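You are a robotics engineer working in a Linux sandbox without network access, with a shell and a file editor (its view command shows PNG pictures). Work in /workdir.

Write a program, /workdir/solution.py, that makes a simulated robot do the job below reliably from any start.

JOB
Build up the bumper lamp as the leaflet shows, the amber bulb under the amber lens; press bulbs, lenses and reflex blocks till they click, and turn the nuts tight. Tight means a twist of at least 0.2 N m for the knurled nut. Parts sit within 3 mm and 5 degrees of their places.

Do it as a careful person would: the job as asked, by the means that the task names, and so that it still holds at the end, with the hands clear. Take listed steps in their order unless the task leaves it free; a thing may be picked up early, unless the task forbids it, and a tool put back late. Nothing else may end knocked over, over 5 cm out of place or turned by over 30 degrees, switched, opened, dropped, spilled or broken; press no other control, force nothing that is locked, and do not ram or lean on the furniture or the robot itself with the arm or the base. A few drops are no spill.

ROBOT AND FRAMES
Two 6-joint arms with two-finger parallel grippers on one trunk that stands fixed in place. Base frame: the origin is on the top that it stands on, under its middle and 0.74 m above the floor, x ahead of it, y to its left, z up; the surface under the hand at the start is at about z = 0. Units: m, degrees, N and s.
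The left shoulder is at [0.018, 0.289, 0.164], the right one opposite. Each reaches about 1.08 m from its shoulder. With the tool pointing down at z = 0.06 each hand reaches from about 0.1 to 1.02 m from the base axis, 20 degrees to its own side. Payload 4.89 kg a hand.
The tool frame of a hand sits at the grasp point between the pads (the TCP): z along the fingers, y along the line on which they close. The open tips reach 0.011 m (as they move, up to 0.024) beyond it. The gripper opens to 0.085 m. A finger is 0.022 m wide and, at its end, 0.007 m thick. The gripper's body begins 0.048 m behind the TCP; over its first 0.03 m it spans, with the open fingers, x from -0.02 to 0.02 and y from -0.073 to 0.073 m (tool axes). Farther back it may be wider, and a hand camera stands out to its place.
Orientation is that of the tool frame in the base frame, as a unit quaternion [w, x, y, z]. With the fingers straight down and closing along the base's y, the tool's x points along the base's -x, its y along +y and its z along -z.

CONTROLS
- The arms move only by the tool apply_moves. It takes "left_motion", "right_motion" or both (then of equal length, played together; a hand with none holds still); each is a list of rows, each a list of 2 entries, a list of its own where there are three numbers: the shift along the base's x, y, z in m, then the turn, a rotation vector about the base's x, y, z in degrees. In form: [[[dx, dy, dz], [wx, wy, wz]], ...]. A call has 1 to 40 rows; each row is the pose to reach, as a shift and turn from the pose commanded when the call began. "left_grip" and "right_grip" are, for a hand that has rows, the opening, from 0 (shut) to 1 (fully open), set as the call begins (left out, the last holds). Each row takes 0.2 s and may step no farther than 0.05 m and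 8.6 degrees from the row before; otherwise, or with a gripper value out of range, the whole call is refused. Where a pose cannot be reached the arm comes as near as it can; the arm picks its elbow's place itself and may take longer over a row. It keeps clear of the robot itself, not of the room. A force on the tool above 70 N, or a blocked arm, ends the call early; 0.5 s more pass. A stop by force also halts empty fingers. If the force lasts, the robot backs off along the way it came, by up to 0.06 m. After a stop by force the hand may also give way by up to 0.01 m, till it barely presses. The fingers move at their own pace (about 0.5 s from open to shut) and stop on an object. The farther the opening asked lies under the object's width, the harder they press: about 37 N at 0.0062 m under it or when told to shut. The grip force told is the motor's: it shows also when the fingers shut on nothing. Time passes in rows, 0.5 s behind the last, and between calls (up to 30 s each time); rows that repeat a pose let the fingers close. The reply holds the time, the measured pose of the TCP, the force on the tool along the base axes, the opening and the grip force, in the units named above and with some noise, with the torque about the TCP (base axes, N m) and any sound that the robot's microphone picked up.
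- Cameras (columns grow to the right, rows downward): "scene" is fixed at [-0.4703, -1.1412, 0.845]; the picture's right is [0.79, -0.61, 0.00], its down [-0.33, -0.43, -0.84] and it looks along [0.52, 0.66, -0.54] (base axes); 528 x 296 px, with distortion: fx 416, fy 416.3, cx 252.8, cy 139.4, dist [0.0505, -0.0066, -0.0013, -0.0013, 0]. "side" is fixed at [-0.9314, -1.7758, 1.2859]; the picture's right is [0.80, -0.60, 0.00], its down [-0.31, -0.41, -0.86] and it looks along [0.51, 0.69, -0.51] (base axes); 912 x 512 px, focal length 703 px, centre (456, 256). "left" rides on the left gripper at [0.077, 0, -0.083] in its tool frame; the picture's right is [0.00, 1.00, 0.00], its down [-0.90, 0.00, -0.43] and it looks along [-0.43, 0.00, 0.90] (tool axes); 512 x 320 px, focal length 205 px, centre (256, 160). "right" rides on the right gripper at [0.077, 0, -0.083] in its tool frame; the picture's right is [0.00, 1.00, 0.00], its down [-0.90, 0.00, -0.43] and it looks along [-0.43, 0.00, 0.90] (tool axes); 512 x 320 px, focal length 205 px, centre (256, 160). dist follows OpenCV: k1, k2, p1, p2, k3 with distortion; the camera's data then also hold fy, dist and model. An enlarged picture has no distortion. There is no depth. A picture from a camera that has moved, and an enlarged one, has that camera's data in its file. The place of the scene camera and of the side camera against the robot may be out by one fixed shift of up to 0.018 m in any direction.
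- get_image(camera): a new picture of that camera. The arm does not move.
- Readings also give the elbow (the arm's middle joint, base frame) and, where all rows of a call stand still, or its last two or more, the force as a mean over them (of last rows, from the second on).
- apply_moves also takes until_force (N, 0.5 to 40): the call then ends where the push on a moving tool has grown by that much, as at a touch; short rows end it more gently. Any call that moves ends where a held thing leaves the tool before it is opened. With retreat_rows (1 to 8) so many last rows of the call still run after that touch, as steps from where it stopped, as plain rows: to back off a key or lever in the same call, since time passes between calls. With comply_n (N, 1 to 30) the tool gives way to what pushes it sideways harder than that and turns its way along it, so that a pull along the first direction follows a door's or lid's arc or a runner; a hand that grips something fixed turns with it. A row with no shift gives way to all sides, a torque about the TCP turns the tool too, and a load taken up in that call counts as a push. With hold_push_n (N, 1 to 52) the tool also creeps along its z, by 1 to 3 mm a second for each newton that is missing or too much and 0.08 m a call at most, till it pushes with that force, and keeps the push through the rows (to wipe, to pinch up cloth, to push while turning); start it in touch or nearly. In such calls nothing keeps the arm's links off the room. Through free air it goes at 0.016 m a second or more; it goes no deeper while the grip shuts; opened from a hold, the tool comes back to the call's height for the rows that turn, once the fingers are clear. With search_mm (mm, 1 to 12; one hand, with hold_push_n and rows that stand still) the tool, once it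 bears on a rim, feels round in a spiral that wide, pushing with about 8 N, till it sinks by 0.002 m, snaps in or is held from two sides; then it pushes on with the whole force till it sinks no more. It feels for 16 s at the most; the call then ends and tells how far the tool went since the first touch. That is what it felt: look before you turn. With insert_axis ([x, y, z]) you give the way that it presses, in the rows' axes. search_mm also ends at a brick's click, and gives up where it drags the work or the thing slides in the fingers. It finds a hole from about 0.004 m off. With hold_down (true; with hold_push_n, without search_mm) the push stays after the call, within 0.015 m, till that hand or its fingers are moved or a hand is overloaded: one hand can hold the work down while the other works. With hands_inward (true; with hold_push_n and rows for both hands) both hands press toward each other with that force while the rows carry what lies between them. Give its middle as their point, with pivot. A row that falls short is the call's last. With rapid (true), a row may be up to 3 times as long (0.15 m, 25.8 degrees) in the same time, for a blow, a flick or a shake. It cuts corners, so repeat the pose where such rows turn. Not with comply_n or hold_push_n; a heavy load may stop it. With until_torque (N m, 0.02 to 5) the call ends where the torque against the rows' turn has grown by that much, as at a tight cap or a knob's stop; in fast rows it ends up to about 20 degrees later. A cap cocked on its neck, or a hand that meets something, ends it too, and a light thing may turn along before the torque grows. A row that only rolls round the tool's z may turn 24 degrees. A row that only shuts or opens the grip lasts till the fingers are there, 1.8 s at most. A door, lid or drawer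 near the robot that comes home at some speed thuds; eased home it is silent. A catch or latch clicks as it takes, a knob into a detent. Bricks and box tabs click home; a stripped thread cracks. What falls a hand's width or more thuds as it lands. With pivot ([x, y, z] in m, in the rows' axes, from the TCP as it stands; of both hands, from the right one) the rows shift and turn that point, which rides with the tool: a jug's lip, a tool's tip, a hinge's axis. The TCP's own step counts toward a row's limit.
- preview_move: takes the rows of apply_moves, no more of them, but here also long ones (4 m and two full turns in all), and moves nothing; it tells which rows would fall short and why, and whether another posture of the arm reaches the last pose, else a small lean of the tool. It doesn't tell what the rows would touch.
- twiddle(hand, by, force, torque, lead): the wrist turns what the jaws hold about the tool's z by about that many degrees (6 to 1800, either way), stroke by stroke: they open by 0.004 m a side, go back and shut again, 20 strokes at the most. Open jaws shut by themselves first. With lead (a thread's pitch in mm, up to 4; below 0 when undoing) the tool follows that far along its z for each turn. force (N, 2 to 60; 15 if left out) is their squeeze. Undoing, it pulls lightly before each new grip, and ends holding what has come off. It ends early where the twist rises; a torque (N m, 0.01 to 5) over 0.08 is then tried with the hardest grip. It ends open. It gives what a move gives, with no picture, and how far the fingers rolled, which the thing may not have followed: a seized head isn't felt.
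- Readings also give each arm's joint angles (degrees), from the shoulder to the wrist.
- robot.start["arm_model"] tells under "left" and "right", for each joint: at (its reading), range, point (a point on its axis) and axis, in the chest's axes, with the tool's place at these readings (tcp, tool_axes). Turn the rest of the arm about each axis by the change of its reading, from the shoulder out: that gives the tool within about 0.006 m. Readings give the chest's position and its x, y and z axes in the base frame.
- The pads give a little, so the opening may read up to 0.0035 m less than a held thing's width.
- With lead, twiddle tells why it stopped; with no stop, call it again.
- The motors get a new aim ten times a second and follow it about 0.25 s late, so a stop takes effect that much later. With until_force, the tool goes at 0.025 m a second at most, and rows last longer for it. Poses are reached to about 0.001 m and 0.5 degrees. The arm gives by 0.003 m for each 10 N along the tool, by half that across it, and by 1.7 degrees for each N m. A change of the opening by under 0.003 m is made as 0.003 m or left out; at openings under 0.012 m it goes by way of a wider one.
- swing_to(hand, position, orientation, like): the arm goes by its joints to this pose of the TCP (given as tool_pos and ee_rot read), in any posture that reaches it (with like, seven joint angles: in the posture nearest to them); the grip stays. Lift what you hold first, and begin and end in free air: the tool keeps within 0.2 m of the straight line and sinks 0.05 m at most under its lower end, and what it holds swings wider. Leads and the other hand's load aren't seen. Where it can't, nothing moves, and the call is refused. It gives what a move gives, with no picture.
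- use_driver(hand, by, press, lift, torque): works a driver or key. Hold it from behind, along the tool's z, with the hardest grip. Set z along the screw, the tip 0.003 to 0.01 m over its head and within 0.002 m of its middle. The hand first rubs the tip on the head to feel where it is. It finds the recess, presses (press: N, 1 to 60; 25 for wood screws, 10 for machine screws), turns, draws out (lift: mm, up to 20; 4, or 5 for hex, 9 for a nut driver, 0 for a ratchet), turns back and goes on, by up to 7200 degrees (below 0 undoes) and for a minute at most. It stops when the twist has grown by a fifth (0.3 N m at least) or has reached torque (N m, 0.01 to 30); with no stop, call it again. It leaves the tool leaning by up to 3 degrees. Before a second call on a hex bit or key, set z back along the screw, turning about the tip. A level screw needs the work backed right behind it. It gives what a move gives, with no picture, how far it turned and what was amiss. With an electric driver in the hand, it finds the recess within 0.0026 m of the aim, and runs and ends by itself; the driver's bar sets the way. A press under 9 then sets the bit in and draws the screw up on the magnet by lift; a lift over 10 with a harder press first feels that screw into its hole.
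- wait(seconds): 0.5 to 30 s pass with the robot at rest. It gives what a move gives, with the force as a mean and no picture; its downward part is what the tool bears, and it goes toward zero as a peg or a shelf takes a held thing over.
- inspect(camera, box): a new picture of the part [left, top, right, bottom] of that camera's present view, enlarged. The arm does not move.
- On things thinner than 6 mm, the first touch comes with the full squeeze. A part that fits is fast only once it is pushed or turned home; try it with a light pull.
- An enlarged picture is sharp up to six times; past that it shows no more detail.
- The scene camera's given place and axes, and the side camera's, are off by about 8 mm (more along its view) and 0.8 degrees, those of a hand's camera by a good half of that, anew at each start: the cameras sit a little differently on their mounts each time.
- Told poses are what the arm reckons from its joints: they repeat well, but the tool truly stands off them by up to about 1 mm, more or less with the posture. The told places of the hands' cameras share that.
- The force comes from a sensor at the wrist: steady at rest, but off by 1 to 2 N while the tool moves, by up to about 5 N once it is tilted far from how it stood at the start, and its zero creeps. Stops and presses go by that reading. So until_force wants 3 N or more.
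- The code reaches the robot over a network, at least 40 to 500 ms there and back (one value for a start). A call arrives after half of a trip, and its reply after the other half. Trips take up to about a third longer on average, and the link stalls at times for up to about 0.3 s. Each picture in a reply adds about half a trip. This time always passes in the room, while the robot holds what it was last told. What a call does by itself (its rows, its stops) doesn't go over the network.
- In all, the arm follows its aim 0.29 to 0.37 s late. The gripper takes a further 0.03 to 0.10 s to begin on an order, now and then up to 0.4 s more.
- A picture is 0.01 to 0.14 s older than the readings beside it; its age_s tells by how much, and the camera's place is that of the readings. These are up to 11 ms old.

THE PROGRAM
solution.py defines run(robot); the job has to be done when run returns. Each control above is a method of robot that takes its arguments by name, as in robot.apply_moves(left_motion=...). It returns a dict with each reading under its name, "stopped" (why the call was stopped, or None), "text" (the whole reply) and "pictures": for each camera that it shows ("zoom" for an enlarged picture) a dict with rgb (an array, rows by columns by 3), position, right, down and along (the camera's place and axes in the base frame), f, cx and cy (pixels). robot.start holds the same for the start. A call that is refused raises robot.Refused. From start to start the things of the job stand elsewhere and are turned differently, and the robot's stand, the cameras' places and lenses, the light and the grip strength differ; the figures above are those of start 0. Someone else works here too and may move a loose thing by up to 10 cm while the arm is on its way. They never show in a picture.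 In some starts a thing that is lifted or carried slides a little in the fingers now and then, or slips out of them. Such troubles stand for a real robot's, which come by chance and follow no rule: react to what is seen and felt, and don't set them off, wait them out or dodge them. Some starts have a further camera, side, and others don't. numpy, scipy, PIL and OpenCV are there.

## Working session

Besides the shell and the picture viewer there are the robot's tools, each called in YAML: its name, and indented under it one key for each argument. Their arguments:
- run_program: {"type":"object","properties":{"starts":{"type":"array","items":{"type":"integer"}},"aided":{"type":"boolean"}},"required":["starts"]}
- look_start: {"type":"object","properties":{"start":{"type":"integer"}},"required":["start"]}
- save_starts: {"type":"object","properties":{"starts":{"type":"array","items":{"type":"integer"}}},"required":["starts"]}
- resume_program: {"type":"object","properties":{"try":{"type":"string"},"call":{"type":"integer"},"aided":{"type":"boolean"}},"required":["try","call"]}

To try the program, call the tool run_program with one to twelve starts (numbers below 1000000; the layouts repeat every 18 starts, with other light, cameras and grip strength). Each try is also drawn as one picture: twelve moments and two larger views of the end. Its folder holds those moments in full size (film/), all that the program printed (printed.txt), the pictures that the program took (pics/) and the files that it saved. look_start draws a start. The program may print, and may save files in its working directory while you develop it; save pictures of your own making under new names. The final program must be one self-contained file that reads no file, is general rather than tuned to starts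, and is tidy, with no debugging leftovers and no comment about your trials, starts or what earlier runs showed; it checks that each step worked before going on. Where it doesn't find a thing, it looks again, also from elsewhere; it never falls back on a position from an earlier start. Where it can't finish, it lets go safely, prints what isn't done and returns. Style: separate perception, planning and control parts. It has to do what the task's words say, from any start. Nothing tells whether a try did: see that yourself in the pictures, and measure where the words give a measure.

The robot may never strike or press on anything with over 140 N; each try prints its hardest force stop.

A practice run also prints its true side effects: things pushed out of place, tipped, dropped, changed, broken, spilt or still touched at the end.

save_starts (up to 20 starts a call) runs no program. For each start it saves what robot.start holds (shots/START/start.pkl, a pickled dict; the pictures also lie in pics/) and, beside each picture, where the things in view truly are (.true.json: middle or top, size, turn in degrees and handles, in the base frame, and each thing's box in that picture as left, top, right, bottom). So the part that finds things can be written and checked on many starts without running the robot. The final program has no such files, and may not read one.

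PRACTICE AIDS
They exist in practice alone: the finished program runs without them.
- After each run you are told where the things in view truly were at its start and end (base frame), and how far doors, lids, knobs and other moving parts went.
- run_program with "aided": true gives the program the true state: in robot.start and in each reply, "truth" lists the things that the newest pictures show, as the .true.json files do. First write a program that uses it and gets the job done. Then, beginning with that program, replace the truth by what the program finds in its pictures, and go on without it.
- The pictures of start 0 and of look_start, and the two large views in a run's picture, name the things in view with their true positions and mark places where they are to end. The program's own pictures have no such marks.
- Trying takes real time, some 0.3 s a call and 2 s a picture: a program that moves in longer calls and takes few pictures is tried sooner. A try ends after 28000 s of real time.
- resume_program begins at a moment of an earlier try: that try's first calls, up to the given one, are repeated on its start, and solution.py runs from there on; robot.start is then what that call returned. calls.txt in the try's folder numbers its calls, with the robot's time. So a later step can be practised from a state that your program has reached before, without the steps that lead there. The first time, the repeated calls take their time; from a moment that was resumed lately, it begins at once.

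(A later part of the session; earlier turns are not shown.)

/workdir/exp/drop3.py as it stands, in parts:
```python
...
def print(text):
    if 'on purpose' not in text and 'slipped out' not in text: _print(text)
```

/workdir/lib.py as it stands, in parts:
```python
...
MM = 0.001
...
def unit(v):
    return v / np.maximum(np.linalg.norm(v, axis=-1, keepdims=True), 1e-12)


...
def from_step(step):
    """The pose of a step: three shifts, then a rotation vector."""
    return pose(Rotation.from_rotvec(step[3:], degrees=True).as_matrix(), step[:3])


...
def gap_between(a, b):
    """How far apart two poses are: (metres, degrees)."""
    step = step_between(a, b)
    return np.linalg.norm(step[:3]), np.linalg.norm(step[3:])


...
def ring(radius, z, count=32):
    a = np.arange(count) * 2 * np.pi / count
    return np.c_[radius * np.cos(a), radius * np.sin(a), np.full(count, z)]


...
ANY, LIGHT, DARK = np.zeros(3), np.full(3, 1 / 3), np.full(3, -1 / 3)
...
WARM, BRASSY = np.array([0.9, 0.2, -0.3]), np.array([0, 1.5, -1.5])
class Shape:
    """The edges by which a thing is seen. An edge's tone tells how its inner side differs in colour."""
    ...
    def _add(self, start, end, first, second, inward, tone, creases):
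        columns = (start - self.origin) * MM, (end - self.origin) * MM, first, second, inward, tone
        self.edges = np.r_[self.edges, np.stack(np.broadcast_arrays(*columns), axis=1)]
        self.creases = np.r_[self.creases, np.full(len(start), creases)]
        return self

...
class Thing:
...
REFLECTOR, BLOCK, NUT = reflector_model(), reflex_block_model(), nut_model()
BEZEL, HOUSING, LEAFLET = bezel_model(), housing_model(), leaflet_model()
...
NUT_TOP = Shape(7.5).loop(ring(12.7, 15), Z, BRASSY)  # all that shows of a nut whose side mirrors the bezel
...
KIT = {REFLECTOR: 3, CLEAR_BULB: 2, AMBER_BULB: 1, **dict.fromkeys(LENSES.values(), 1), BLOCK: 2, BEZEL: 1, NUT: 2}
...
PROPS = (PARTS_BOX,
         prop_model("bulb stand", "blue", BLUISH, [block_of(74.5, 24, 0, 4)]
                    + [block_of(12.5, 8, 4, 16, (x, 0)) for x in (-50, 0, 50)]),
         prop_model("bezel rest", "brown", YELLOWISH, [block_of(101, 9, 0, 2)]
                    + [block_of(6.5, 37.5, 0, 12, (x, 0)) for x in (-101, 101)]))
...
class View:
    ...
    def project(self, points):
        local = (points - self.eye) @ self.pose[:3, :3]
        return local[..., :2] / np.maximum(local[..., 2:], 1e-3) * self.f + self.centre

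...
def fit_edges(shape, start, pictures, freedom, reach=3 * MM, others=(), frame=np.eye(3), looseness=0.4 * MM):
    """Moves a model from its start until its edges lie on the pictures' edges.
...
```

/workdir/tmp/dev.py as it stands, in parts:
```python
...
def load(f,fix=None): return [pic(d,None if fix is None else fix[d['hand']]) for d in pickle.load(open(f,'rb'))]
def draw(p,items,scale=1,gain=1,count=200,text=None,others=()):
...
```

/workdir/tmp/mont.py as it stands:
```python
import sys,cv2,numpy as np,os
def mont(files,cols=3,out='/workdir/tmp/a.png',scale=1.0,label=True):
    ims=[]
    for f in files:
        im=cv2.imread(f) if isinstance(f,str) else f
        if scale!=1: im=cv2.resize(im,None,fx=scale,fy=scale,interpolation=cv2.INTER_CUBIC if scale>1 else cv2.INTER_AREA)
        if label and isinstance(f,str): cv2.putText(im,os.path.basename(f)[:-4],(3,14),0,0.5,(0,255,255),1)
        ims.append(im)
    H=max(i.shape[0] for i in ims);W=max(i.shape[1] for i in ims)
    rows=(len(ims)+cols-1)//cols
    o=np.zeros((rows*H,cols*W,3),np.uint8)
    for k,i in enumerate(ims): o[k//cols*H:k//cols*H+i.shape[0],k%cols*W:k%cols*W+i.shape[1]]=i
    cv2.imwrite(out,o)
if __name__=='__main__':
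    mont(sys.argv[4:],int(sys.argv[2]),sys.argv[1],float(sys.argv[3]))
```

run_program:
  starts: [620,621,622,623,624,625]
  aided: true

```text
start 620: the program ran to its end; ended at 2107 s after 847 calls; force stops 0; side effects: none; picture: runs/039_start620/film.png
truly, at the start (base frame, m): chrome reflector middle [0.081, 0.181, 0.01], turned -131.0 degrees; chrome reflector middle [0.436, 0.284, 0.01], turned -176.0 degrees; chrome reflector middle [0.327, 0.155, 0.01], turned 70.0 degrees; lamp bezel middle [0.31, -0.072, 0.018], turned -91.0 degrees; amber bulb middle [0.108, 0.292, 0.01], turned 91.0 degrees; clear bulb middle [0.094, -0.02, 0.01], turned -2.0 degrees; clear bulb middle [0.163, 0.344, 0.01], turned -140.0 degrees; amber lamp lens middle [0.285, -0.406, 0.022], turned -69.0 degrees; red lamp lens middle [0.242, -0.546, 0.022], turned 13.0 degrees; white lamp lens middle [0.323, -0.296, 0.022], turned 167.0 degrees; red reflex block middle [0.154, -0.358, 0.013], turned -89.0 degrees; red reflex block middle [0.186, -0.42, 0.013], turned 114.0 degrees; knurled nut middle [0.021, -0.273, 0.008], turned 71.0 degrees; knurled nut middle [0.11, -0.57, 0.008], turned -156.0 degrees; leaflet middle [0.486, -0.053, 0.133], turned -88.0 degrees; bezel rest middle [0.31, -0.072, 0.006], turned -91.0 degrees
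truly, at the end (base frame, m): chrome reflector middle [0.2, -0.1, 0.034], turned -90.0 degrees; chrome reflector middle [0.2, -0.036, 0.034], turned -90.0 degrees; chrome reflector middle [0.2, -0.165, 0.034], turned 90.0 degrees; lamp bezel middle [0.199, -0.099, 0.036], turned -90.0 degrees; amber bulb middle [0.2, -0.036, 0.049], turned 90.0 degrees; clear bulb middle [0.2, -0.1, 0.049], turned -91.0 degrees; clear bulb middle [0.2, -0.164, 0.049], turned 90.0 degrees; amber lamp lens middle [0.2, -0.036, 0.051], turned 90.0 degrees; red lamp lens middle [0.2, -0.1, 0.051], turned 90.0 degrees; white lamp lens middle [0.2, -0.164, 0.051], turned 90.0 degrees; red reflex block middle [0.2, -0.209, 0.037], turned 90.0 degrees; red reflex block middle [0.2, 0.009, 0.037], turned -90.0 degrees; knurled nut middle [0.214, -0.259, 0.054], turned 58.0 degrees; knurled nut middle [0.32, -0.26, 0.008], turned 42.0 degrees
While fitting the reflex block: something lies where the part was to be set down.
While fitting the reflex block: something lies where the part was to be set down.
While fitting the reflex block: something lies where the part was to be set down.
While fitting the reflex block: something lies where the part was to be set down.
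While fitting the reflex block: something lies where the part was to be set down.
While fitting the nut: the right arm fell short by 0.006 m.
While fitting the nut: the right arm fell short by 0.007 m.
While fitting the nut: the right arm fell short by 0.008 m.
While fitting the nut: the right arm fell short by 0.008 m.
While fitting the nut: the right arm fell short by 0.007 m.
While fitting the nut: the right arm fell short by 0.007 m.
While fitting the nut: the right arm fell short by 0.007 m.
While fitting the nut: the right arm fell short by 0.007 m.
While fitting the nut: the right arm fell short by 0.007 m.
While fitting the nut: the right arm fell short by 0.007 m.
Stopped: the nut could not be fitted. Not fitted: nut, nut.

start 621: the program ran to its end; ended at 2012 s after 676 calls; force stops 0; side effects: none; picture: runs/039_start621/film.png
truly, at the start (base frame, m): chrome reflector middle [0.162, 0.023, 0.01], turned 171.0 degrees; chrome reflector middle [0.074, -0.124, 0.01], turned 104.0 degrees; chrome reflector middle [0.455, 0.182, 0.01], turned 127.0 degrees; lamp bezel middle [0.354, -0.248, 0.018], turned -89.0 degrees; amber bulb middle [0.252, 0.003, 0.01], turned -32.0 degrees; clear bulb middle [0.384, 0.234, 0.01], turned -162.0 degrees; clear bulb middle [0.437, -0.156, 0.01], turned -32.0 degrees; amber lamp lens middle [0.075, -0.629, 0.022], turned 104.0 degrees; red lamp lens middle [0.502, -0.701, 0.022], turned -31.0 degrees; white lamp lens middle [0.277, -0.534, 0.022], turned -30.0 degrees; red reflex block middle [0.159, -0.573, 0.013], turned -81.0 degrees; red reflex block middle [0.474, -0.496, 0.013], turned 172.0 degrees; knurled nut middle [0.486, -0.563, 0.008], turned -132.0 degrees; knurled nut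 middle [0.284, -0.614, 0.008], turned -168.0 degrees; leaflet middle [0.593, -0.244, 0.133], turned -92.0 degrees; bezel rest middle [0.354, -0.248, 0.006], turned -89.0 degrees
truly, at the end (base frame, m): chrome reflector middle [0.25, -0.25, 0.034], turned -90.0 degrees; chrome reflector middle [0.249, -0.315, 0.034], turned -90.0 degrees; chrome reflector middle [0.25, -0.187, 0.034], turned -90.0 degrees; lamp bezel middle [0.249, -0.251, 0.036], turned 90.0 degrees; amber bulb middle [0.25, -0.186, 0.049], turned 90.0 degrees; clear bulb middle [0.25, -0.25, 0.049], turned 89.0 degrees; clear bulb middle [0.25, -0.314, 0.049], turned 90.0 degrees; amber lamp lens middle [0.25, -0.186, 0.051], turned 90.0 degrees; red lamp lens middle [0.25, -0.25, 0.051], turned -90.0 degrees; white lamp lens middle [0.25, -0.314, 0.051], turned 90.0 degrees; red reflex block middle [0.25, -0.141, 0.037], turned -90.0 degrees; red reflex block middle [0.25, -0.359, 0.037], turned 90.0 degrees; knurled nut middle [0.25, -0.1, 0.049], turned -112.0 degrees; knurled nut middle [0.25, -0.4, 0.049], turned 32.0 degrees
While fitting the nut: the nut was not gripped as planned.
The lamp is built up.

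start 622: the program ran to its end; ended at 2026 s after 613 calls; force stops 0; side effects: none; picture: runs/039_start622/film.png
truly, at the start (base frame, m): chrome reflector middle [0.173, 0.36, 0.01], turned 83.0 degrees; chrome reflector middle [0.418, 0.077, 0.01], turned -37.0 degrees; chrome reflector middle [0.205, 0.104, 0.01], turned 152.0 degrees; lamp bezel middle [0.428, -0.166, 0.012], turned -94.0 degrees; amber bulb middle [0.061, 0.163, 0.01], turned 178.0 degrees; clear bulb middle [0.142, 0.011, 0.01], turned 48.0 degrees; clear bulb middle [0.398, 0.224, 0.01], turned 142.0 degrees; amber lamp lens middle [0.28, -0.418, 0.022], turned -107.0 degrees; red lamp lens middle [0.104, -0.217, 0.022], turned 110.0 degrees; white lamp lens middle [0.4, -0.528, 0.022], turned 34.0 degrees; red reflex block middle [0.154, -0.534, 0.013], turned -90.0 degrees; red reflex block middle [0.288, -0.545, 0.013], turned 0.0 degrees; knurled nut middle [0.516, -0.469, 0.008], turned 31.0 degrees; knurled nut middle [0.223, -0.603, 0.008], turned -97.0 degrees; leaflet middle [0.604, -0.055, 0.133], turned -91.0 degrees; bezel rest middle [0.385, -0.155, 0.006], turned -93.0 degrees
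truly, at the end (base frame, m): chrome reflector middle [0.25, -0.086, 0.034], turned 90.0 degrees; chrome reflector middle [0.25, -0.15, 0.034], turned 90.0 degrees; chrome reflector middle [0.25, -0.214, 0.034], turned 90.0 degrees; lamp bezel middle [0.251, -0.149, 0.036], turned -90.0 degrees; amber bulb middle [0.25, -0.086, 0.049], turned 90.0 degrees; clear bulb middle [0.25, -0.214, 0.049], turned 90.0 degrees; clear bulb middle [0.25, -0.15, 0.049], turned 90.0 degrees; amber lamp lens middle [0.25, -0.086, 0.051], turned -90.0 degrees; red lamp lens middle [0.25, -0.15, 0.051], turned 90.0 degrees; white lamp lens middle [0.25, -0.214, 0.051], turned 90.0 degrees; red reflex block middle [0.25, -0.259, 0.037], turned -90.0 degrees; red reflex block middle [0.25, -0.041, 0.037], turned 90.0 degrees; knurled nut middle [0.25, -0.3, 0.05], turned -22.0 degrees; knurled nut middle [0.25, 0.0, 0.049], turned 177.0 degrees
While fitting the red lens: the red lens is not where it was.
The lamp is built up.

start 623: the program ran to its end; ended at 3754 s after 1469 calls; force stops 0; side effects: none; picture: runs/039_start623/film.png
truly, at the start (base frame, m): chrome reflector middle [0.356, 0.137, 0.01], turned -55.0 degrees; chrome reflector middle [0.196, 0.266, 0.01], turned 69.0 degrees; chrome reflector middle [0.194, 0.151, 0.01], turned -113.0 degrees; lamp bezel middle [0.336, -0.113, 0.018], turned -88.0 degrees; amber bulb middle [0.12, 0.18, 0.01], turned -141.0 degrees; clear bulb middle [0.406, 0.341, 0.01], turned -58.0 degrees; clear bulb middle [0.447, 0.249, 0.01], turned -149.0 degrees; amber lamp lens middle [0.105, -0.545, 0.022], turned -164.0 degrees; red lamp lens middle [0.342, -0.436, 0.022], turned -114.0 degrees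; white lamp lens middle [0.334, -0.612, 0.022], turned -2.0 degrees; red reflex block middle [0.228, -0.446, 0.013], turned 96.0 degrees; red reflex block middle [0.062, -0.236, 0.013], turned 135.0 degrees; knurled nut middle [0.431, -0.428, 0.008], turned 24.0 degrees; knurled nut middle [0.075, -0.608, 0.008], turned -11.0 degrees; leaflet middle [0.541, -0.14, 0.133], turned -96.0 degrees; bezel rest middle [0.336, -0.113, 0.006], turned -88.0 degrees
truly, at the end (base frame, m): chrome reflector middle [0.2, -0.1, 0.034], turned -90.0 degrees; chrome reflector middle [0.2, -0.035, 0.034], turned 90.0 degrees; chrome reflector middle [0.2, -0.164, 0.034], turned 90.0 degrees; lamp bezel middle [0.2, -0.101, 0.036], turned -90.0 degrees; clear bulb middle [0.2, -0.1, 0.049], turned 90.0 degrees; clear bulb middle [0.2, -0.164, 0.049], turned 90.0 degrees; amber lamp lens middle [0.2, -0.036, 0.051], turned -90.0 degrees; red lamp lens middle [0.2, -0.1, 0.051], turned -90.0 degrees; white lamp lens middle [0.2, -0.164, 0.052], turned -90.0 degrees; red reflex block middle [0.2, 0.009, 0.037], turned 91.0 degrees; red reflex block middle [0.2, -0.209, 0.038], turned -90.0 degrees; knurled nut middle [0.187, -0.226, 0.055], turned 169.0 degrees; knurled nut middle [0.2, -0.25, 0.055], turned 111.0 degrees
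While fitting the nut: the right arm fell short by 0.007 m.
While fitting the nut: the right hand lost what it held.
While fitting the nut: the nut did not run down its stud till tight.
While fitting the nut: the right arm fell short by 0.011 m.
While fitting the nut: the right arm fell short by 0.010 m.
While fitting the nut: the nut did not run down its stud till tight.
While fitting the nut: the nut did not run down its stud till tight.
While fitting the nut: the nut did not run down its stud till tight.
While fitting the nut: the nut did not run down its stud till tight.
While fitting the nut: the nut did not run down its stud till tight.
Stopped: the nut could not be fitted. Not fitted: nut, nut.

start 624: the program ran to its end; ended at 2055 s after 767 calls; force stops 0; side effects: none; picture: runs/039_start624/film.png
truly, at the start (base frame, m): chrome reflector middle [0.401, 0.346, 0.01], turned 134.0 degrees; chrome reflector middle [0.393, 0.495, 0.01], turned 121.0 degrees; chrome reflector middle [0.23, 0.512, 0.01], turned 92.0 degrees; lamp bezel middle [0.34, -0.012, 0.015], turned 93.0 degrees; amber bulb middle [0.399, 0.221, 0.01], turned -13.0 degrees; clear bulb middle [0.185, 0.351, 0.01], turned -157.0 degrees; clear bulb middle [0.339, 0.233, 0.01], turned -178.0 degrees; amber lamp lens middle [0.425, -0.126, 0.022], turned -94.0 degrees; red lamp lens middle [0.113, 0.089, 0.022], turned 85.0 degrees; white lamp lens middle [0.129, -0.157, 0.022], turned 29.0 degrees; red reflex block middle [0.442, 0.076, 0.013], turned -25.0 degrees; red reflex block middle [0.077, -0.254, 0.013], turned -85.0 degrees; knurled nut middle [0.432, -0.281, 0.008], turned 173.0 degrees; knurled nut middle [0.36, -0.299, 0.008], turned 160.0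 degrees; leaflet middle [0.587, 0.025, 0.133], turned -89.0 degrees; bezel rest middle [0.37, 0.05, 0.006], turned -90.0 degrees
truly, at the end (base frame, m): chrome reflector middle [0.25, -0.015, 0.034], turned 90.0 degrees; chrome reflector middle [0.25, 0.05, 0.034], turned 90.0 degrees; chrome reflector middle [0.25, 0.114, 0.034], turned -90.0 degrees; lamp bezel middle [0.25, 0.05, 0.036], turned 90.0 degrees; amber bulb middle [0.25, 0.114, 0.049], turned 90.0 degrees; clear bulb middle [0.25, 0.05, 0.049], turned -91.0 degrees; clear bulb middle [0.25, -0.014, 0.049], turned 89.0 degrees; amber lamp lens middle [0.25, 0.114, 0.051], turned -90.0 degrees; red lamp lens middle [0.25, 0.05, 0.051], turned 90.0 degrees; white lamp lens middle [0.25, -0.014, 0.051], turned 90.0 degrees; red reflex block middle [0.25, -0.059, 0.037], turned 90.0 degrees; red reflex block middle [0.25, 0.159, 0.037], turned -91.0 degrees; knurled nut middle [0.257, 0.182, 0.054], turned 3.0 degrees; knurled nut middle [0.25, -0.1, 0.049], turned 125.0 degrees
While fitting the white lens: the white lens is not where it was.
Stopped: the nut could not be found. Not fitted: nut.

start 625: the program ran to its end; ended at 1850 s after 577 calls; force stops 0; side effects: none; picture: runs/039_start625/film.png
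truly, at the start (base frame, m): chrome reflector middle [0.404, 0.259, 0.01], turned 7.0 degrees; chrome reflector middle [0.116, 0.3, 0.01], turned 79.0 degrees; chrome reflector middle [0.128, -0.049, 0.01], turned 8.0 degrees; lamp bezel middle [0.394, -0.044, 0.015], turned -86.0 degrees; amber bulb middle [0.38, 0.378, 0.01], turned -4.0 degrees; clear bulb middle [0.164, 0.181, 0.01], turned -20.0 degrees; clear bulb middle [0.118, 0.029, 0.01], turned -41.0 degrees; amber lamp lens middle [0.352, -0.486, 0.022], turned 96.0 degrees; red lamp lens middle [0.21, -0.504, 0.022], turned -41.0 degrees; white lamp lens middle [0.283, -0.36, 0.022], turned 127.0 degrees; red reflex block middle [0.093, -0.132, 0.013], turned -51.0 degrees; red reflex block middle [0.34, -0.27, 0.013], turned -115.0 degrees; knurled nut middle [0.33, -0.636, 0.008], turned 50.0 degrees; knurled nut middle [0.462, -0.516, 0.008], turned -26.0 degrees; leaflet middle [0.59, -0.071, 0.133], turned -89.0 degrees; bezel rest middle [0.37, -0.1, 0.006], turned -90.0 degrees
truly, at the end (base frame, m): chrome reflector middle [0.25, -0.1, 0.034], turned -90.0 degrees; chrome reflector middle [0.25, -0.036, 0.034], turned -90.0 degrees; chrome reflector middle [0.25, -0.165, 0.034], turned -90.0 degrees; lamp bezel middle [0.25, -0.099, 0.036], turned -90.0 degrees; amber bulb middle [0.25, -0.036, 0.049], turned 90.0 degrees; clear bulb middle [0.25, -0.1, 0.049], turned 91.0 degrees; amber lamp lens middle [0.25, -0.036, 0.051], turned -90.0 degrees; red lamp lens middle [0.25, -0.1, 0.051], turned 90.0 degrees; white lamp lens middle [0.25, -0.164, 0.051], turned 90.0 degrees; red reflex block middle [0.25, 0.009, 0.037], turned -91.0 degrees; red reflex block middle [0.25, -0.209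, 0.037], turned 90.0 degrees; knurled nut middle [0.25, 0.05, 0.05], turned -63.0 degrees; knurled nut middle [0.25, -0.25, 0.05], turned -44.0 degrees
While fitting the reflector: the reflector is not where it was.
While fitting the reflex block: the reflex block lies otherwise than it seemed.
The lamp is built up.
```

```bash
cd /workdir && grep -n "" runs/039_start620/log.txt | grep -A42 "DROP nut" | head -75 | cut -c1-220; echo ....; grep -n "" runs/039_start620/log.txt | grep -B6 -A2 "something lies" | head -40 | cut -c1-220
```

```text
404:1690 #665 DROP nut 8 8 [199.8 -250.6 92.4 -0.3 0.4 -59.7]
405:1691 #666 TROUBLE let go on purpose
406:1692 #668 TROUBLE the nut slipped out of the fingers
407:1694 #670 seated 0.04034 1 [-0.1 0.1 -0.1 0.0 -0.1 0.1]
408:1706 #679 changes ([0.212 -0.256 0.05442] [0.308 -0.132 0.01394] [0.312 -0.056 0.01394] [0.292 0.028 0.02395] [0.332 -0.172 0.02375] [0.336 0.024 0.02395] [0.288 -0.172 0.02375] [0.36 -0.008 0.012] [0.36 0.06 0.012])
409:1708 #681 spot [0.212 -0.256 0.05442] None
410:1708 #681 cross 1 None
411:1710 #683 spot [0.212 -0.256 0.05442] None
412:1710 #683 cross 2 None
413:1714 #686 spot [0.212 -0.256 0.05442] None
414:1714 #686 cross 3 None
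415:1728 #686 fallen (nut 0.4514 1 [212.9 -258.7 54.9 -108.1 46.7 121.3])
416:1734 #688 spot [0.308 -0.132 0.01394] None
417:1734 #688 cross 1 None
418:1736 #690 spot [0.308 -0.132 0.01394] None
419:1736 #690 cross 2 None
420:1740 #693 spot [0.308 -0.132 0.01394] None
421:1740 #693 cross 3 None
422:1749 #693 fallen None
423:1753 #694 spot [0.312 -0.056 0.01394] None
424:1753 #694 cross 1 None
425:1755 #696 spot [0.312 -0.056 0.01394] None
426:1755 #696 cross 2 None
427:1756 #698 spot [0.312 -0.056 0.01394] None
428:1756 #698 cross 3 None
429:1768 #698 fallen None
430:1773 #700 spot [0.1999 -0.2506 0.06771] None
431:1773 #700 cross 1 None
432:1775 #702 spot [0.1999 -0.2506 0.06771] None
433:1775 #702 cross 2 None
434:1778 #705 spot [0.1999 -0.2506 0.06771] None
435:1778 #705 cross 3 None
436:1789 #705 fallen (nut 0.412 0.9958 [212.9 -258.6 55.0 17.4 92.7 -31.6])
437:1808 #720 changes ([0.212 -0.256 0.05442] [0.332 -0.168 0.012] [0.292 0.028 0.02395] [0.308 -0.08 0.01394] [0.336 0.028 0.02395] [0.288 -0.172 0.02375] [0.308 -0.132 0.01394] [0.36 0.056 0.012] [0.36 -0.008 0.012])
438:1814 #723 spot [0.332 -0.168 0.012] None
439:1814 #723 cross 1 None
440:1816 #725 spot [0.332 -0.168 0.012] None
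441:1816 #725 cross 2 None
442:1819 #728 spot [0.332 -0.168 0.012] None
443:1819 #728 cross 3 None
444:1829 #728 fallen None
445:1834 #730 spot [0.292 0.028 0.02395] None
446:1834 #730 cross 1 None
....
275:1185 #454 refit reflex block 0.9691 1 [1.1 0.5 0.9 0.1 -0.1 -0.3]
276:1186 #456 down False [-0.3 -0.2 0.4 -0.2 -0.1 0.3]
277:1187 #457 shut 0.022 0.022
278:1189 #458 leg reflex block (left False 10.69 0.003 [0.0 -21.3 20.2 -107.3 -107.3 -33.8] [360.0 -360.0 13.0 0.0 -0.0 -118.9])
279:1197 #461 in hand 0.6617 0.475 [-9.1 0.0 -0.2 0.1 -0.0 -0.1]
280:1199 #463 set down [-0.7 -0.3 14.6 0.2 -0.1 0.3] 0.004
281:1200 #464 TROUBLE something lies where the part was to be set down
282:1202 #464 leg reflex block (left False 10.67 0.003 [-0.0 -13.7 25.3 -107.4 -107.2 -33.9] [320.0 240.0 13.0 -0.0 0.0 151.3])
283:1215 #467 in hand 0.6525 0.4875 [0.8 0.4 0.6 -0.0 -0.0 0.0]
284:1217 #469 set down [-0.5 0.2 14.2 -0.4 0.2 0.1] 0.004
285:1218 #470 TROUBLE something lies where the part was to be set down
286:1221 #470 leg reflex block (left False 10.21 0.003 [-0.4 -14.7 25.4 -107.3 -107.2 -33.9] [80.0 160.0 13.0 -0.0 0.0 61.4])
287:1226 #472 in hand 0.6953 0.4667 [-1.2 -0.3 -0.7 0.1 -0.0 -0.1]
288:1228 #474 set down [0.3 -0.1 14.3 0.0 0.4 -0.4] 0.004
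289:1229 #475 TROUBLE something lies where the part was to be set down
290:1231 #475 leg reflex block (left False 10.37 0.003 [-0.2 -13.4 25.5 -107.4 -107.2 -33.9] [40.0 -160.0 13.0 0.0 -0.0 91.0])
291:1236 #477 in hand 0.688 0.4792 [0.8 -0.1 0.4 0.0 -0.0 -0.0]
292:1238 #479 set down [-0.4 0.3 14.1 -0.1 0.2 0.1] 0.004
293:1239 #480 TROUBLE something lies where the part was to be set down
294:1240 #480 leg reflex block (left False 10.91 0.003 [-0.1 -14.2 25.4 -107.5 -107.1 -33.9] [460.0 260.0 13.0 -0.0 -0.0 -148.8])
295:1245 #482 in hand 0.656 0.4833 [0.6 -0.2 -0.2 0.0 -0.0 -0.0]
296:1248 #484 set down [0.0 0.3 14.5 -0.1 -0.0 -0.1] 0.004
297:1249 #485 TROUBLE something lies where the part was to be set down
298:1250 #485 leg reflex block (left False 10.21 0.003 [0.1 -14.5 24.8 -107.5 -107.1 -33.9] [360.0 380.0 13.0 -0.0 0.0 -178.7])
299:1254 #487 in hand 0.9476 0.5042 [11.3 0.4 9.4 -0.1 -30.8 0.1]
```

```bash
cd /workdir && grep -n "" runs/039_start623/log.txt | grep -A70 "DROP nut" | grep -v "cross\|spot .* None" | head -75 | cut -c1-220; echo ....; grep -n "" runs/039_start624/log.txt | grep -A40 "DROP nut" | tail -62 | grep -v "cross" | cut -c1-200 | head -40
```

```text
301:1266 #503 DROP nut 28 28 [200.0 -249.0 91.2 0.1 0.1 150.2]
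302:1267 #504 TROUBLE let go on purpose
303:1268 #506 TROUBLE the nut slipped out of the fingers
304:1271 #508 seated 0.04388 1 [-0.4 0.3 -0.2 -0.3 -0.2 -0.0]
305:1285 #517 changes ([0.336 -0.172 0.01374] [0.336 -0.132 0.01374] [0.204 -0.236 0.05375] [0.312 -0.012 0.02375] [0.348 -0.008 0.02375] [0.216 0.192 0.012] [0.236 0.252 0.012])
312:1303 #523 fallen (nut 0.3602 0.9097 [207.4 -234.0 53.1 86.8 51.3 -83.6])
319:1329 #530 fallen None
326:1351 #536 fallen None
333:1370 #542 fallen (nut 0.3606 0.9097 [207.4 -233.6 53.2 -50.2 80.5 53.4])
334:1392 #558 changes ([0.204 -0.236 0.05375] [0.336 -0.172 0.01374] [0.336 -0.136 0.01374] [0.364 -0.208 0.02347] [0.336 -0.088 0.01374] [0.312 -0.012 0.02375] [0.32 -0.208 0.02347] [0.356 -0.012 0.02375] [0.216 0.192 0
337:1448 #603 leg nut (right False 11.4 0.006 [4.1 -7.1 22.4 -81.0 -140.4 -14.3] [360.0 -420.0 7.5 -0.0 -0.0 -29.6])
338:1452 #605 refit nut 0.7983 1 [0.5 -0.2 0.2 0.1 0.0 1.0]
339:1453 #607 down False [0.3 -0.5 -0.4 -0.1 0.1 0.1]
340:1454 #608 shut 0.0257 0.0255
341:1459 #609 leg nut (right False 9.825 0.006 [4.1 -7.1 22.4 -81.0 -140.4 -14.3] [360.0 -420.0 7.5 -0.0 -0.0 -28.6])
342:1464 #611 in hand 0.7566 0.7042 [1.8 0.2 -1.3 -0.0 0.0 -0.0]
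343:1468 #614 set down [0.2 0.1 1.7 -0.0 0.2 -0.1] 0.0015
344:1470 #616 leg nut (right True 0.8395 0.006 [-0.0 0.0 20.0 90.0 155.9 -0.0] [199.9 -250.4 56.4 -0.0 0.1 -60.1])
345:1472 #618 refit nut 0.9127 1 [0.2 -0.5 0.4 0.0 -0.0 0.2]
346:1473 #620 down False [0.1 0.0 0.7 0.2 -0.0 -0.1]
347:1474 #621 shut 0.0257 0.0255
348:1475 #622 leg nut (right True 0.2055 0.006 [-0.0 0.0 20.0 90.0 155.9 -0.0] [199.9 -250.4 56.4 -0.0 0.1 -60.1])
349:1478 #624 in hand 0.753 0.5917 [-0.2 0.1 -0.1 -0.0 0.0 0.0]
350:1482 #627 pushed [-0.4 0.7 11.4 0.2 -0.1 0.2] [-0.8 0.3 -0.2]
351:1483 #628 pushed [-0.2 0.7 11.1 0.2 -0.1 0.2] [-0.8 0.5 0.3]
352:1486 #630 in hand 0.6764 0.525 [-11.5 -0.4 2.9 -0.0 31.1 0.0]
353:1491 #633 pushed [-0.2 -0.6 5.2 0.3 0.0 -0.3] [-0.1 -3 -0.7]
354:1493 #634 pushed [-0.7 -0.5 -0.7 -0.3 0.3 0.2] [-2.3 -7.8 3]
355:1517 #635 twiddle it has come off its thread and is still held 0 [207.3 -237.4 78.4 76.5 -131.0 20.6]
356:1518 #636 TROUBLE the right arm fell short by 0.007 m
357:1519 #637 TROUBLE the right hand lost what it held
358:1524 #641 twiddle the jaws are shut, and hold nothing 0 [200.2 -248.9 89.2 178.3 -23.2 0.2]
359:1526 #643 twiddle the jaws are shut, and hold nothing 0 [200.2 -249.0 89.2 178.3 -23.2 0.2]
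360:1527 #645 twiddle the jaws are shut, and hold nothing 0 [200.2 -249.0 89.2 178.3 -23.2 0.2]
361:1529 #647 twiddle the jaws are shut, and hold nothing 0 [200.2 -248.9 89.2 178.3 -23.2 0.2]
362:1530 #649 twiddle the jaws are shut, and hold nothing 0 [200.2 -249.0 89.2 178.3 -23.2 0.2]
363:1532 #651 twiddle the jaws are shut, and hold nothing 0 [200.2 -249.0 89.2 178.3 -23.2 0.2]
364:1533 #653 twiddle the jaws are shut, and hold nothing 0 [200.2 -249.0 89.2 178.3 -23.2 0.2]
365:1535 #655 twiddle the jaws are shut, and hold nothing 0 [200.2 -248.9 89.2 178.3 -23.2 0.2]
366:1537 #657 twiddle the jaws are shut, and hold nothing 0 [200.2 -249.0 89.2 178.3 -23.2 0.2]
367:1538 #659 twiddle the jaws are shut, and hold nothing 0 [200.2 -249.0 89.2 178.3 -23.2 0.2]
368:1540 #661 twiddle the jaws are shut, and hold nothing 0 [200.2 -248.9 89.2 178.3 -23.2 0.2]
369:1542 #663 twiddle the jaws are shut, and hold nothing 0 [200.2 -249.0 89.2 178.3 -23.2 0.2]
370:1544 #665 twiddle the jaws are shut, and hold nothing 0 [200.2 -249.0 89.2 178.3 -23.2 0.2]
371:1546 #667 twiddle the jaws are shut, and hold nothing 0 [200.2 -249.0 89.2 178.3 -23.2 0.2]
....
305:1213 #500 seated 0.001082 1 [0.0 0.0 0.0 -0.0 0.0 -0.0]
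306:1216 #503 spot [0.308 -0.172 0.012] (nut 0.9155 1 [310.7 -170.4 7.6 0.0 0.0 2.0])
308:1216 #503 ADD nut [310.7 -170.4 7.6 0.0 0.0 2.0] [-0.0002744 7.811e-05 1] (knurled nut [0.6624 -1.374 -0.439] -157 0)
309:1218 #503 leg nut (right True 0.8919 0.006 [-0.0 0.0 20.0 46.6 173.9 -0.0] [251.0 -100.3 56.1 -0.1 0.0 -60.1])
310:1221 #505 refit nut 0.9162 1 [-1.0 0.6 0.2 0.0 -0.0 0.2]
311:1222 #507 down False [-0.5 0.3 -0.1 0.1 -0.0 0.2]
312:1223 #508 shut 0.026 0.0255
313:1224 #509 leg nut (right True 0.2211 0.006 [0.0 -0.0 20.0 46.6 173.9 0.0] [251.0 -100.3 56.1 -0.1 0.0 -60.1])
314:1228 #511 in hand 0.8148 0.6292 [-0.8 -0.4 -0.5 0.0 -0.0 0.0]
315:1232 #514 pushed [-0.2 0.3 0.4 0.1 0.2 0.1] [0.5 -0.3 -0.8]
316:1271 #515 twiddle None 900 [249.8 -100.8 72.8 -127.3 -127.1 -1.3]
317:1310 #517 twiddle None 900 [249.7 -100.2 70.8 126.9 126.9 0.7]
318:1336 #519 twiddle the twist at the wrist rose to the torque asked for 324 [250.0 -100.0 70.3 46.6 173.2 -0.4]
319:1336 #520 STATE None
320:1336 #520 ===== nut 150
321:1339 #520 leg nut (right True 1.366 0.006 [0.0 0.0 20.0 127.3 -127.3 -0.0] [251.6 199.7 55.9 0.1 0.1 179.9])
322:1342 #522 refit nut 0.9108 1 [-1.9 0.1 0.2 -0.0 -0.0 0.0]
323:1343 #524 down False [-0.4 -0.4 -0.0 -0.1 -0.1 -0.0]
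324:1344 #525 shut 0.0255 0.0255
325:1345 #526 leg nut (right True 0.6439 0.006 [-0.0 -0.0 20.0 127.3 -127.3 -0.0] [251.6 199.7 55.9 0.1 0.1 179.9])
326:1351 #528 DROP nut 27 27 [250.2 199.3 91.0 -0.3 -0.3 -180.0]
327:1352 #529 TROUBLE let go on purpose
328:1353 #531 TROUBLE the nut slipped out of the fingers
329:1354 #533 seated 0.05226 1 [-0.4 1.2 -0.4 -0.4 -0.3 -0.1]
330:1366 #542 changes ([0.344 -0.02 0.012] [0.372 -0.044 0.01306] [0.348 -0.096 0.012] [0.34 0.024 0.012] [0.336 0.072 0.012] [0.372 0.116 0.01306] [0.372 0.056 0.01306] [0.26 0.184 0.05316])
331:1368 #544 spot [0.26 0.184 0.05316] None
333:1370 #546 spot [0.26 0.184 0.05316] None
335:1374 #549 spot [0.26 0.184 0.05316] None
337:1384 #549 fallen (nut 0.4409 1 [257.7 181.6 53.7 66.3 70.8 -70.2])
338:1389 #551 spot [0.344 -0.02 0.012] None
340:1391 #553 spot [0.344 -0.02 0.012] None
342:1395 #556 spot [0.344 -0.02 0.012] None
344:1402 #556 fallen (nut 0 1 [371.3 -17.2 12.0 -118.0 -0.4 135.8])
345:1404 #557 spot [0.372 -0.044 0.01306] None
347:1406 #559 spot [0.372 -0.044 0.01306] None
349:1408 #561 spot [0.372 -0.044 0.01306] None
351:1417 #561 fallen (nut 0 0.8194 [395.7 -46.8 12.7 53.9 49.6 -75.2])
352:1420 #562 spot [0.348 -0.096 0.012] None
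354:1422 #564 spot [0.348 -0.096 0.012] None
356:1424 #566 spot [0.348 -0.096 0.012] None
```

```bash
cd /workdir && grep -n "" runs/039_start620/log.txt | tail -42 | grep -v cross | cut -c1-220; cat > tmp/t58.py <<'E'
from dev import *
K={k.name:k for k in list(KIT)+[BEZEL,HOUSING,LEAFLET]+list(PROPS)}
ims=[]; cases=[]
for run,calls,st in (('620',(681,683,686),[212.9,-258.7,54.9,-108.1,46.7,121.3]),('623',(518,523),[207.4,-234.0,53.1,86.8,51.3,-83.6]),('624',(544,546,549),[257.7,181.6,53.7,66.3,70.8,-70.2])):
    ps=load('/workdir/runs/039_start%s/kept.pkl'%run)
    sel=[p for p in ps if p.name=='spot' and calls[0]<=p.extra['call']<=calls[-1]]
    at=from_step(np.array(st)/U)
    for p in sel[:3]:
        im=draw(p,[(NUT.shape,at)],scale=2,count=50); c=(p.project(at[:3,3])*2).astype(int)
        ims.append(np.ascontiguousarray(np.pad(im,((160,160),(200,200),(0,0)))[c[1]:c[1]+320,c[0]:c[0]+400]))
mont(ims,3)
E
cd tmp; python3 t58.py
```

```text
456:1906 #784 leg nut (right False 12.87 0.006 [4.1 -7.1 22.4 -145.6 84.0 25.7] [360.0 -500.0 7.5 0.0 0.0 -57.6])
457:1911 #787 refit nut 0.9454 1 [0.3 -0.2 0.4 0.0 0.1 1.9]
458:1912 #789 down False [0.2 0.0 -0.2 -0.0 -0.0 0.1]
459:1913 #790 shut 0.0256 0.0255
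460:1918 #791 leg nut (right False 9.746 0.006 [4.1 -7.1 22.4 -145.6 84.0 25.7] [360.0 -500.0 7.5 -0.0 -0.0 -55.8])
461:1927 #794 in hand 0.9766 0.6083 [-0.1 0.3 -0.9 -0.0 -0.0 0.0]
462:1931 #797 set down [-0.4 -0.2 0.9 0.2 -0.1 -0.0] 0.0025
463:1933 #799 leg nut (right True 0.8329 0.006 [-0.0 0.0 20.0 90.0 155.9 -0.0] [200.1 -250.9 57.0 -0.3 0.3 -59.6])
464:1937 #802 refit nut 0.9079 1 [-0.5 0.0 0.3 -0.0 -0.0 -0.0]
465:1938 #804 down False [0.0 -0.6 -0.2 -0.1 0.1 0.2]
466:1939 #805 shut 0.0256 0.0255
467:1939 #806 leg nut (right True 0.1905 0.006 [0.0 -0.0 20.0 90.0 155.9 0.0] [200.1 -250.9 57.0 -0.3 0.3 -59.6])
468:1942 #808 in hand 0.564 0.6375 [0.1 -0.5 -0.4 0.0 -0.0 0.0]
469:1946 #811 pushed [0.8 0.7 14.2 0.1 0.0 0.0] [-1.2 0.8 2]
470:1948 #812 pushed [-0.2 0.5 14.2 0.1 0.0 0.0] [-1.4 0.4 1.4]
471:1950 #814 in hand 0.5152 0.5708 [-0.3 0.1 -3.6 -0.0 -0.0 0.0]
472:1952 #816 TROUBLE the right arm fell short by 0.006 m
473:1952 #816 leg nut (right True 0.3352 0.006 [0.3 0.5 16.1 -90.0 -155.9 0.0] [200.1 -250.9 57.0 -0.3 0.3 -59.6])
474:1953 #817 TROUBLE the right arm fell short by 0.007 m
475:1953 #817 leg nut (right True 0.3352 0.006 [0.3 0.5 16.1 -90.0 -155.9 0.0] [200.1 -250.9 57.0 -0.3 0.3 -59.6])
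476:1954 #819 in hand 0.5838 0.5708 [0.4 0.1 -0.7 -0.0 -0.0 0.0]
477:1956 #821 TROUBLE the right arm fell short by 0.008 m
478:1956 #821 leg nut (right True 0.3558 0.006 [0.4 0.0 15.4 -90.0 -155.9 0.0] [200.1 -250.9 57.0 -0.3 0.3 -59.6])
479:1957 #822 TROUBLE the right arm fell short by 0.008 m
480:1957 #822 leg nut (right True 0.3558 0.006 [0.4 0.0 15.4 -90.0 -155.9 0.0] [200.1 -250.9 57.0 -0.3 0.3 -59.6])
481:1959 #824 in hand 0.5512 0.575 [0.0 -0.3 0.3 -0.0 -0.0 -0.0]
482:1961 #826 TROUBLE the right arm fell short by 0.007 m
483:1961 #826 leg nut (right True 0.3334 0.006 [0.6 0.1 15.6 -90.0 -155.9 0.0] [200.1 -250.9 57.0 -0.3 0.3 -59.6])
484:1962 #827 TROUBLE the right arm fell short by 0.007 m
485:1962 #827 leg nut (right True 0.3334 0.006 [0.6 0.1 15.6 -90.0 -155.9 0.0] [200.1 -250.9 57.0 -0.3 0.3 -59.6])
486:1963 #829 in hand 0.5637 0.575 [-0.2 0.1 -0.2 -0.0 -0.0 0.0]
487:1966 #831 TROUBLE the right arm fell short by 0.007 m
488:1966 #831 leg nut (right True 0.3534 0.006 [0.5 0.2 15.4 -90.0 -155.9 0.0] [200.1 -250.9 57.0 -0.3 0.3 -59.6])
489:1967 #832 TROUBLE the right arm fell short by 0.007 m
490:1967 #832 leg nut (right True 0.3534 0.006 [0.5 0.2 15.4 -90.0 -155.9 0.0] [200.1 -250.9 57.0 -0.3 0.3 -59.6])
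491:1968 #834 in hand 0.5461 0.5708 [0.2 0.1 0.1 -0.0 -0.0 0.0]
492:1970 #836 TROUBLE the right arm fell short by 0.007 m
493:1970 #836 leg nut (right True 0.3423 0.006 [0.5 0.0 15.5 -90.0 -155.9 0.1] [200.1 -250.9 57.0 -0.3 0.3 -59.6])
494:1971 #837 TROUBLE the right arm fell short by 0.007 m
495:1980 #840 in hand 0.9674 0.5667 [0.1 0.2 -0.5 -0.0 -0.0 -0.0]
496:1984 #843 set down [0.5 0.2 2.2 0.0 0.4 -0.2] -0.0025
497:1989 #847 END
```

View /workdir/tmp/a.png

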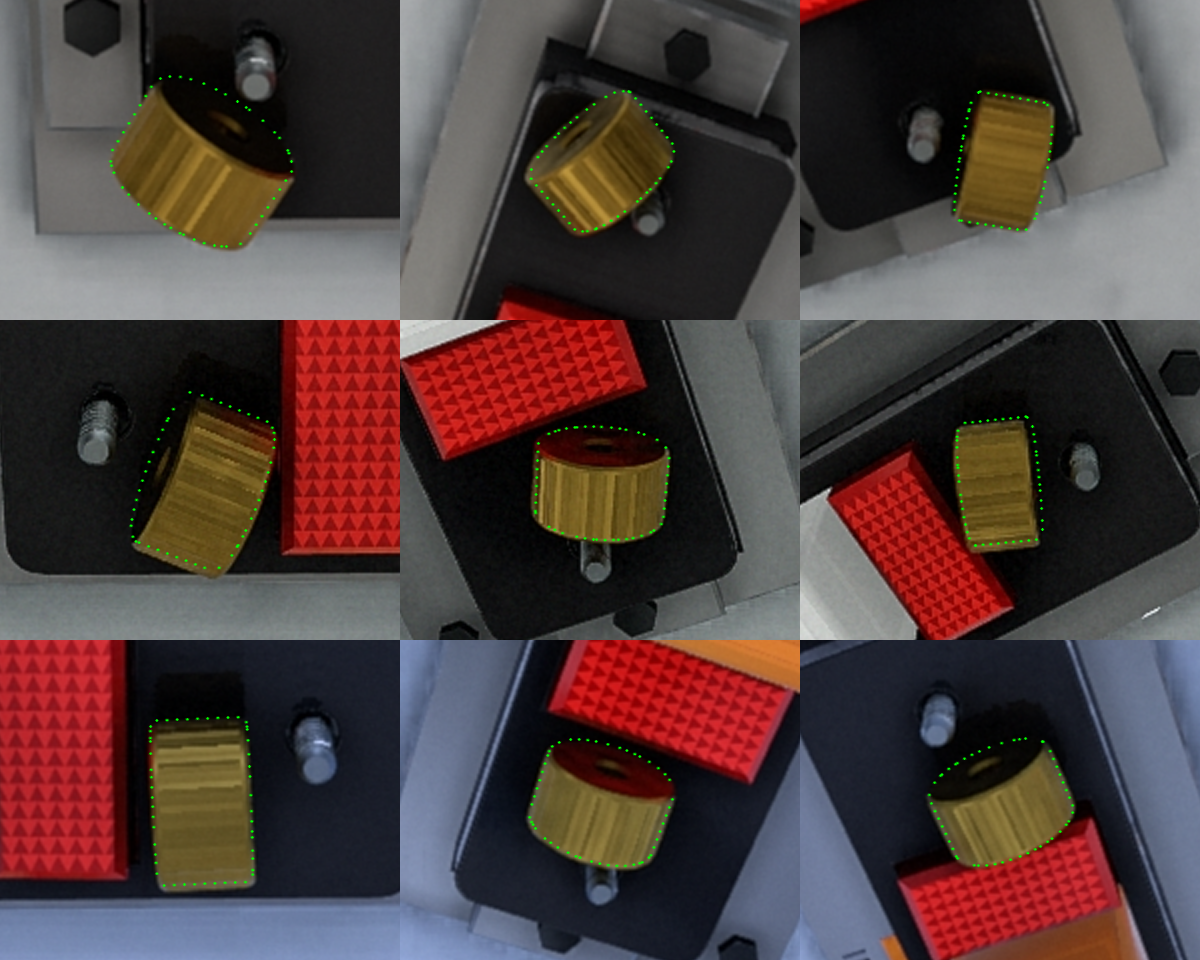

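```bash
cd /workdir && cat > tmp/t59.py <<'E'
from dev import *
K={k.name:k for k in list(KIT)+[BEZEL,HOUSING,LEAFLET]+list(PROPS)}
def band(tone):
    low,high=ring(12.9,0.3),ring(12.9,14.7); nx=lambda a:np.roll(a,-1,0)
    facing=unit((low+nx(low))*[1,1,0]); s=Shape(7.5)
    s._add(low,nx(low),facing,facing,Z,tone,True); s._add(high,nx(high),facing,facing,-Z,tone,True)
    s._add(low,high,facing,np.roll(facing,1,0),-unit(low*[1,1,0]),tone,False); return s
def full(tone):
    s=copy.deepcopy(NUT.shape); s.edges[:,5]=tone; return s
def top(tone):
    s=copy.deepcopy(NUT_TOP); s.edges[:,5]=tone; return s
S={'full':NUT.shape,'fullANY':full(ANY),'fullB+L':full(BRASSY+LIGHT),'fullB+.4L':full(BRASSY+.4*LIGHT),'band':band(BRASSY),'bandANY':band(ANY),'bandB+L':band(BRASSY+LIGHT),'bandB+.4L':band(BRASSY+.4*LIGHT),'top':NUT_TOP,'topANY':top(ANY),'topB+.4L':top(BRASSY+.4*LIGHT)}
if __name__=='__main__':
  print(list(S))
  for run,calls,st in (('039_start620',(681,683,686),[212.9,-258.7,54.9,-108.1,46.7,121.3]),('039_start623',(518,523),[207.4,-234.0,53.1,86.8,51.3,-83.6]),('039_start624',(544,546,549),[257.7,181.6,53.7,66.3,70.8,-70.2]),('038_start606',(677,682),[249,-99.7,55,0,0,0])):
    ps=load('/workdir/runs/%s/kept.pkl'%run)
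    sel=[p for p in ps if p.name=='spot' and calls[0]<=p.extra['call']<=calls[-1]]
    known=[Thing(K[n],a) for n,a in sel[0].extra['known']]
    at=from_step(np.array(st)/U)
    for group in [sel]+[[p] for p in sel]:
        print(run,len(group),' '.join('%.2f'%fit_edges(s,at,group,[0.0015]*3+[8,8,5],3*MM,known).score for s in S.values()))
E
cd tmp; python3 t59.py
```

```text
['full', 'fullANY', 'fullB+L', 'fullB+.4L', 'band', 'bandANY', 'bandB+L', 'bandB+.4L', 'top', 'topANY', 'topB+.4L']
039_start620 3 0.44 0.64 0.61 0.62 0.49 0.80 0.73 0.76 0.21 0.73 0.25
039_start620 1 0.51 0.59 0.34 0.52 0.55 0.77 0.60 0.83 0.18 0.51 0.11
039_start620 1 0.47 0.87 0.94 0.89 0.54 0.77 0.88 0.87 0.00 0.00 0.00
039_start620 1 0.51 0.79 0.82 0.70 0.55 0.88 0.76 0.73 0.00 0.96 0.36
039_start623 3 0.36 0.71 0.66 0.65 0.45 0.87 0.91 0.87 0.30 0.54 0.00
039_start623 1 0.36 0.60 0.56 0.54 0.40 0.76 0.84 0.83 0.18 0.55 0.00
039_start623 1 0.55 0.73 0.86 0.71 0.60 0.79 0.91 0.91 0.00 0.00 0.00
039_start623 1 0.25 0.81 0.81 0.88 0.36 0.95 0.97 0.91 0.00 0.00 0.00
039_start624 3 0.44 0.66 0.74 0.70 0.47 0.91 0.95 0.89 0.16 0.80 0.32
039_start624 1 0.53 0.83 0.74 0.77 0.52 0.90 0.94 0.87 0.00 0.00 0.00
039_start624 1 0.41 0.88 0.94 0.80 0.55 0.96 0.97 0.93 0.13 0.80 0.25
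039_start624 1 0.48 0.53 0.54 0.54 0.41 0.82 0.89 0.89 0.00 0.00 0.00
038_start606 3 0.38 0.72 0.76 0.67 0.17 0.67 0.32 0.24 0.55 0.88 0.94
038_start606 1 0.44 0.75 0.80 0.67 0.21 0.63 0.42 0.24 0.54 0.83 0.93
038_start606 1 0.44 0.83 0.87 0.76 0.20 0.73 0.42 0.32 0.54 0.87 0.92
038_start606 1 0.41 0.59 0.63 0.57 0.17 0.98 0.43 0.41 0.49 0.96 0.96
```

```bash
cd /workdir && cat > tmp/t60.py <<'E'
import os
os.environ['OMP_NUM_THREADS']=os.environ['OPENBLAS_NUM_THREADS']='1'
from t59 import *
R={}
for f in sorted(glob.glob('/workdir/runs/03[1-9]_*/kept.pkl')):
    try: ds=pickle.load(open(f,'rb'))
    except Exception: continue
    for d in ds:
        if d.get('kind')!='nut' or d['name'] not in('refit','held','seated'): continue
        p=pic(d); known=[Thing(K[a],b) for a,b in d.get('known',[])]
        name=d['name']+('_stud' if d['name']=='held' and abs(d['at'][0,3]-d['housing'][0,3])<.01 and abs(abs(d['at'][1,3]-d['housing'][1,3])-.15)<.01 else '')
        mk=top if name=='seated' else full
        fr=[.003,.003,.0005,.3,.3,3] if name=='refit' else [.002,.002,.002,1,1,1]
        fs=[fit_edges(mk(t),d['at'],[p],fr,2*MM,known) for t in (BRASSY,BRASSY+.4*LIGHT,BRASSY+.7*LIGHT)]
        R.setdefault(name,[]).append([x.score for x in fs]+[gap_between(fs[0].pose,x.pose)[0]*1e3 for x in fs[1:]])
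for k,v in R.items(): print(k,len(v)); print(np.percentile(v,[0,5,25,50,95,100],axis=0).T)
E
cd tmp; python3 t60.py
```

```text
refit 125
[[0.48 0.77 0.88 0.9  0.94 0.97]
 [0.45 0.7  0.81 0.85 0.9  0.94]
 [0.4  0.5  0.65 0.74 0.84 0.93]
 [0.03 0.06 0.13 0.17 0.22 0.74]
 [0.06 0.16 0.29 0.38 0.53 0.67]]
held_stud 97
[[0.47 0.5  0.61 0.71 0.9  0.93]
 [0.34 0.39 0.56 0.72 0.92 0.95]
 [0.24 0.36 0.52 0.61 0.86 0.95]
 [0.1  0.21 0.39 0.7  1.82 3.19]
 [0.17 0.36 0.57 0.85 2.85 4.07]]
held 26
[[0.66 0.74 0.82 0.92 0.98 0.98]
 [0.27 0.3  0.44 0.71 0.84 0.86]
 [0.19 0.2  0.27 0.5  0.71 0.73]
 [0.24 0.45 0.98 1.09 1.78 2.13]
 [0.58 0.64 0.99 1.3  3.22 3.39]]
seated 38
[[0.   0.01 0.58 0.68 0.8  0.91]
 [0.02 0.06 0.9  0.94 0.96 0.98]
 [0.04 0.06 0.91 0.97 0.98 0.99]
 [0.27 0.74 1.33 1.75 2.78 3.74]
 [0.28 0.58 1.25 1.76 3.16 3.74]]
```

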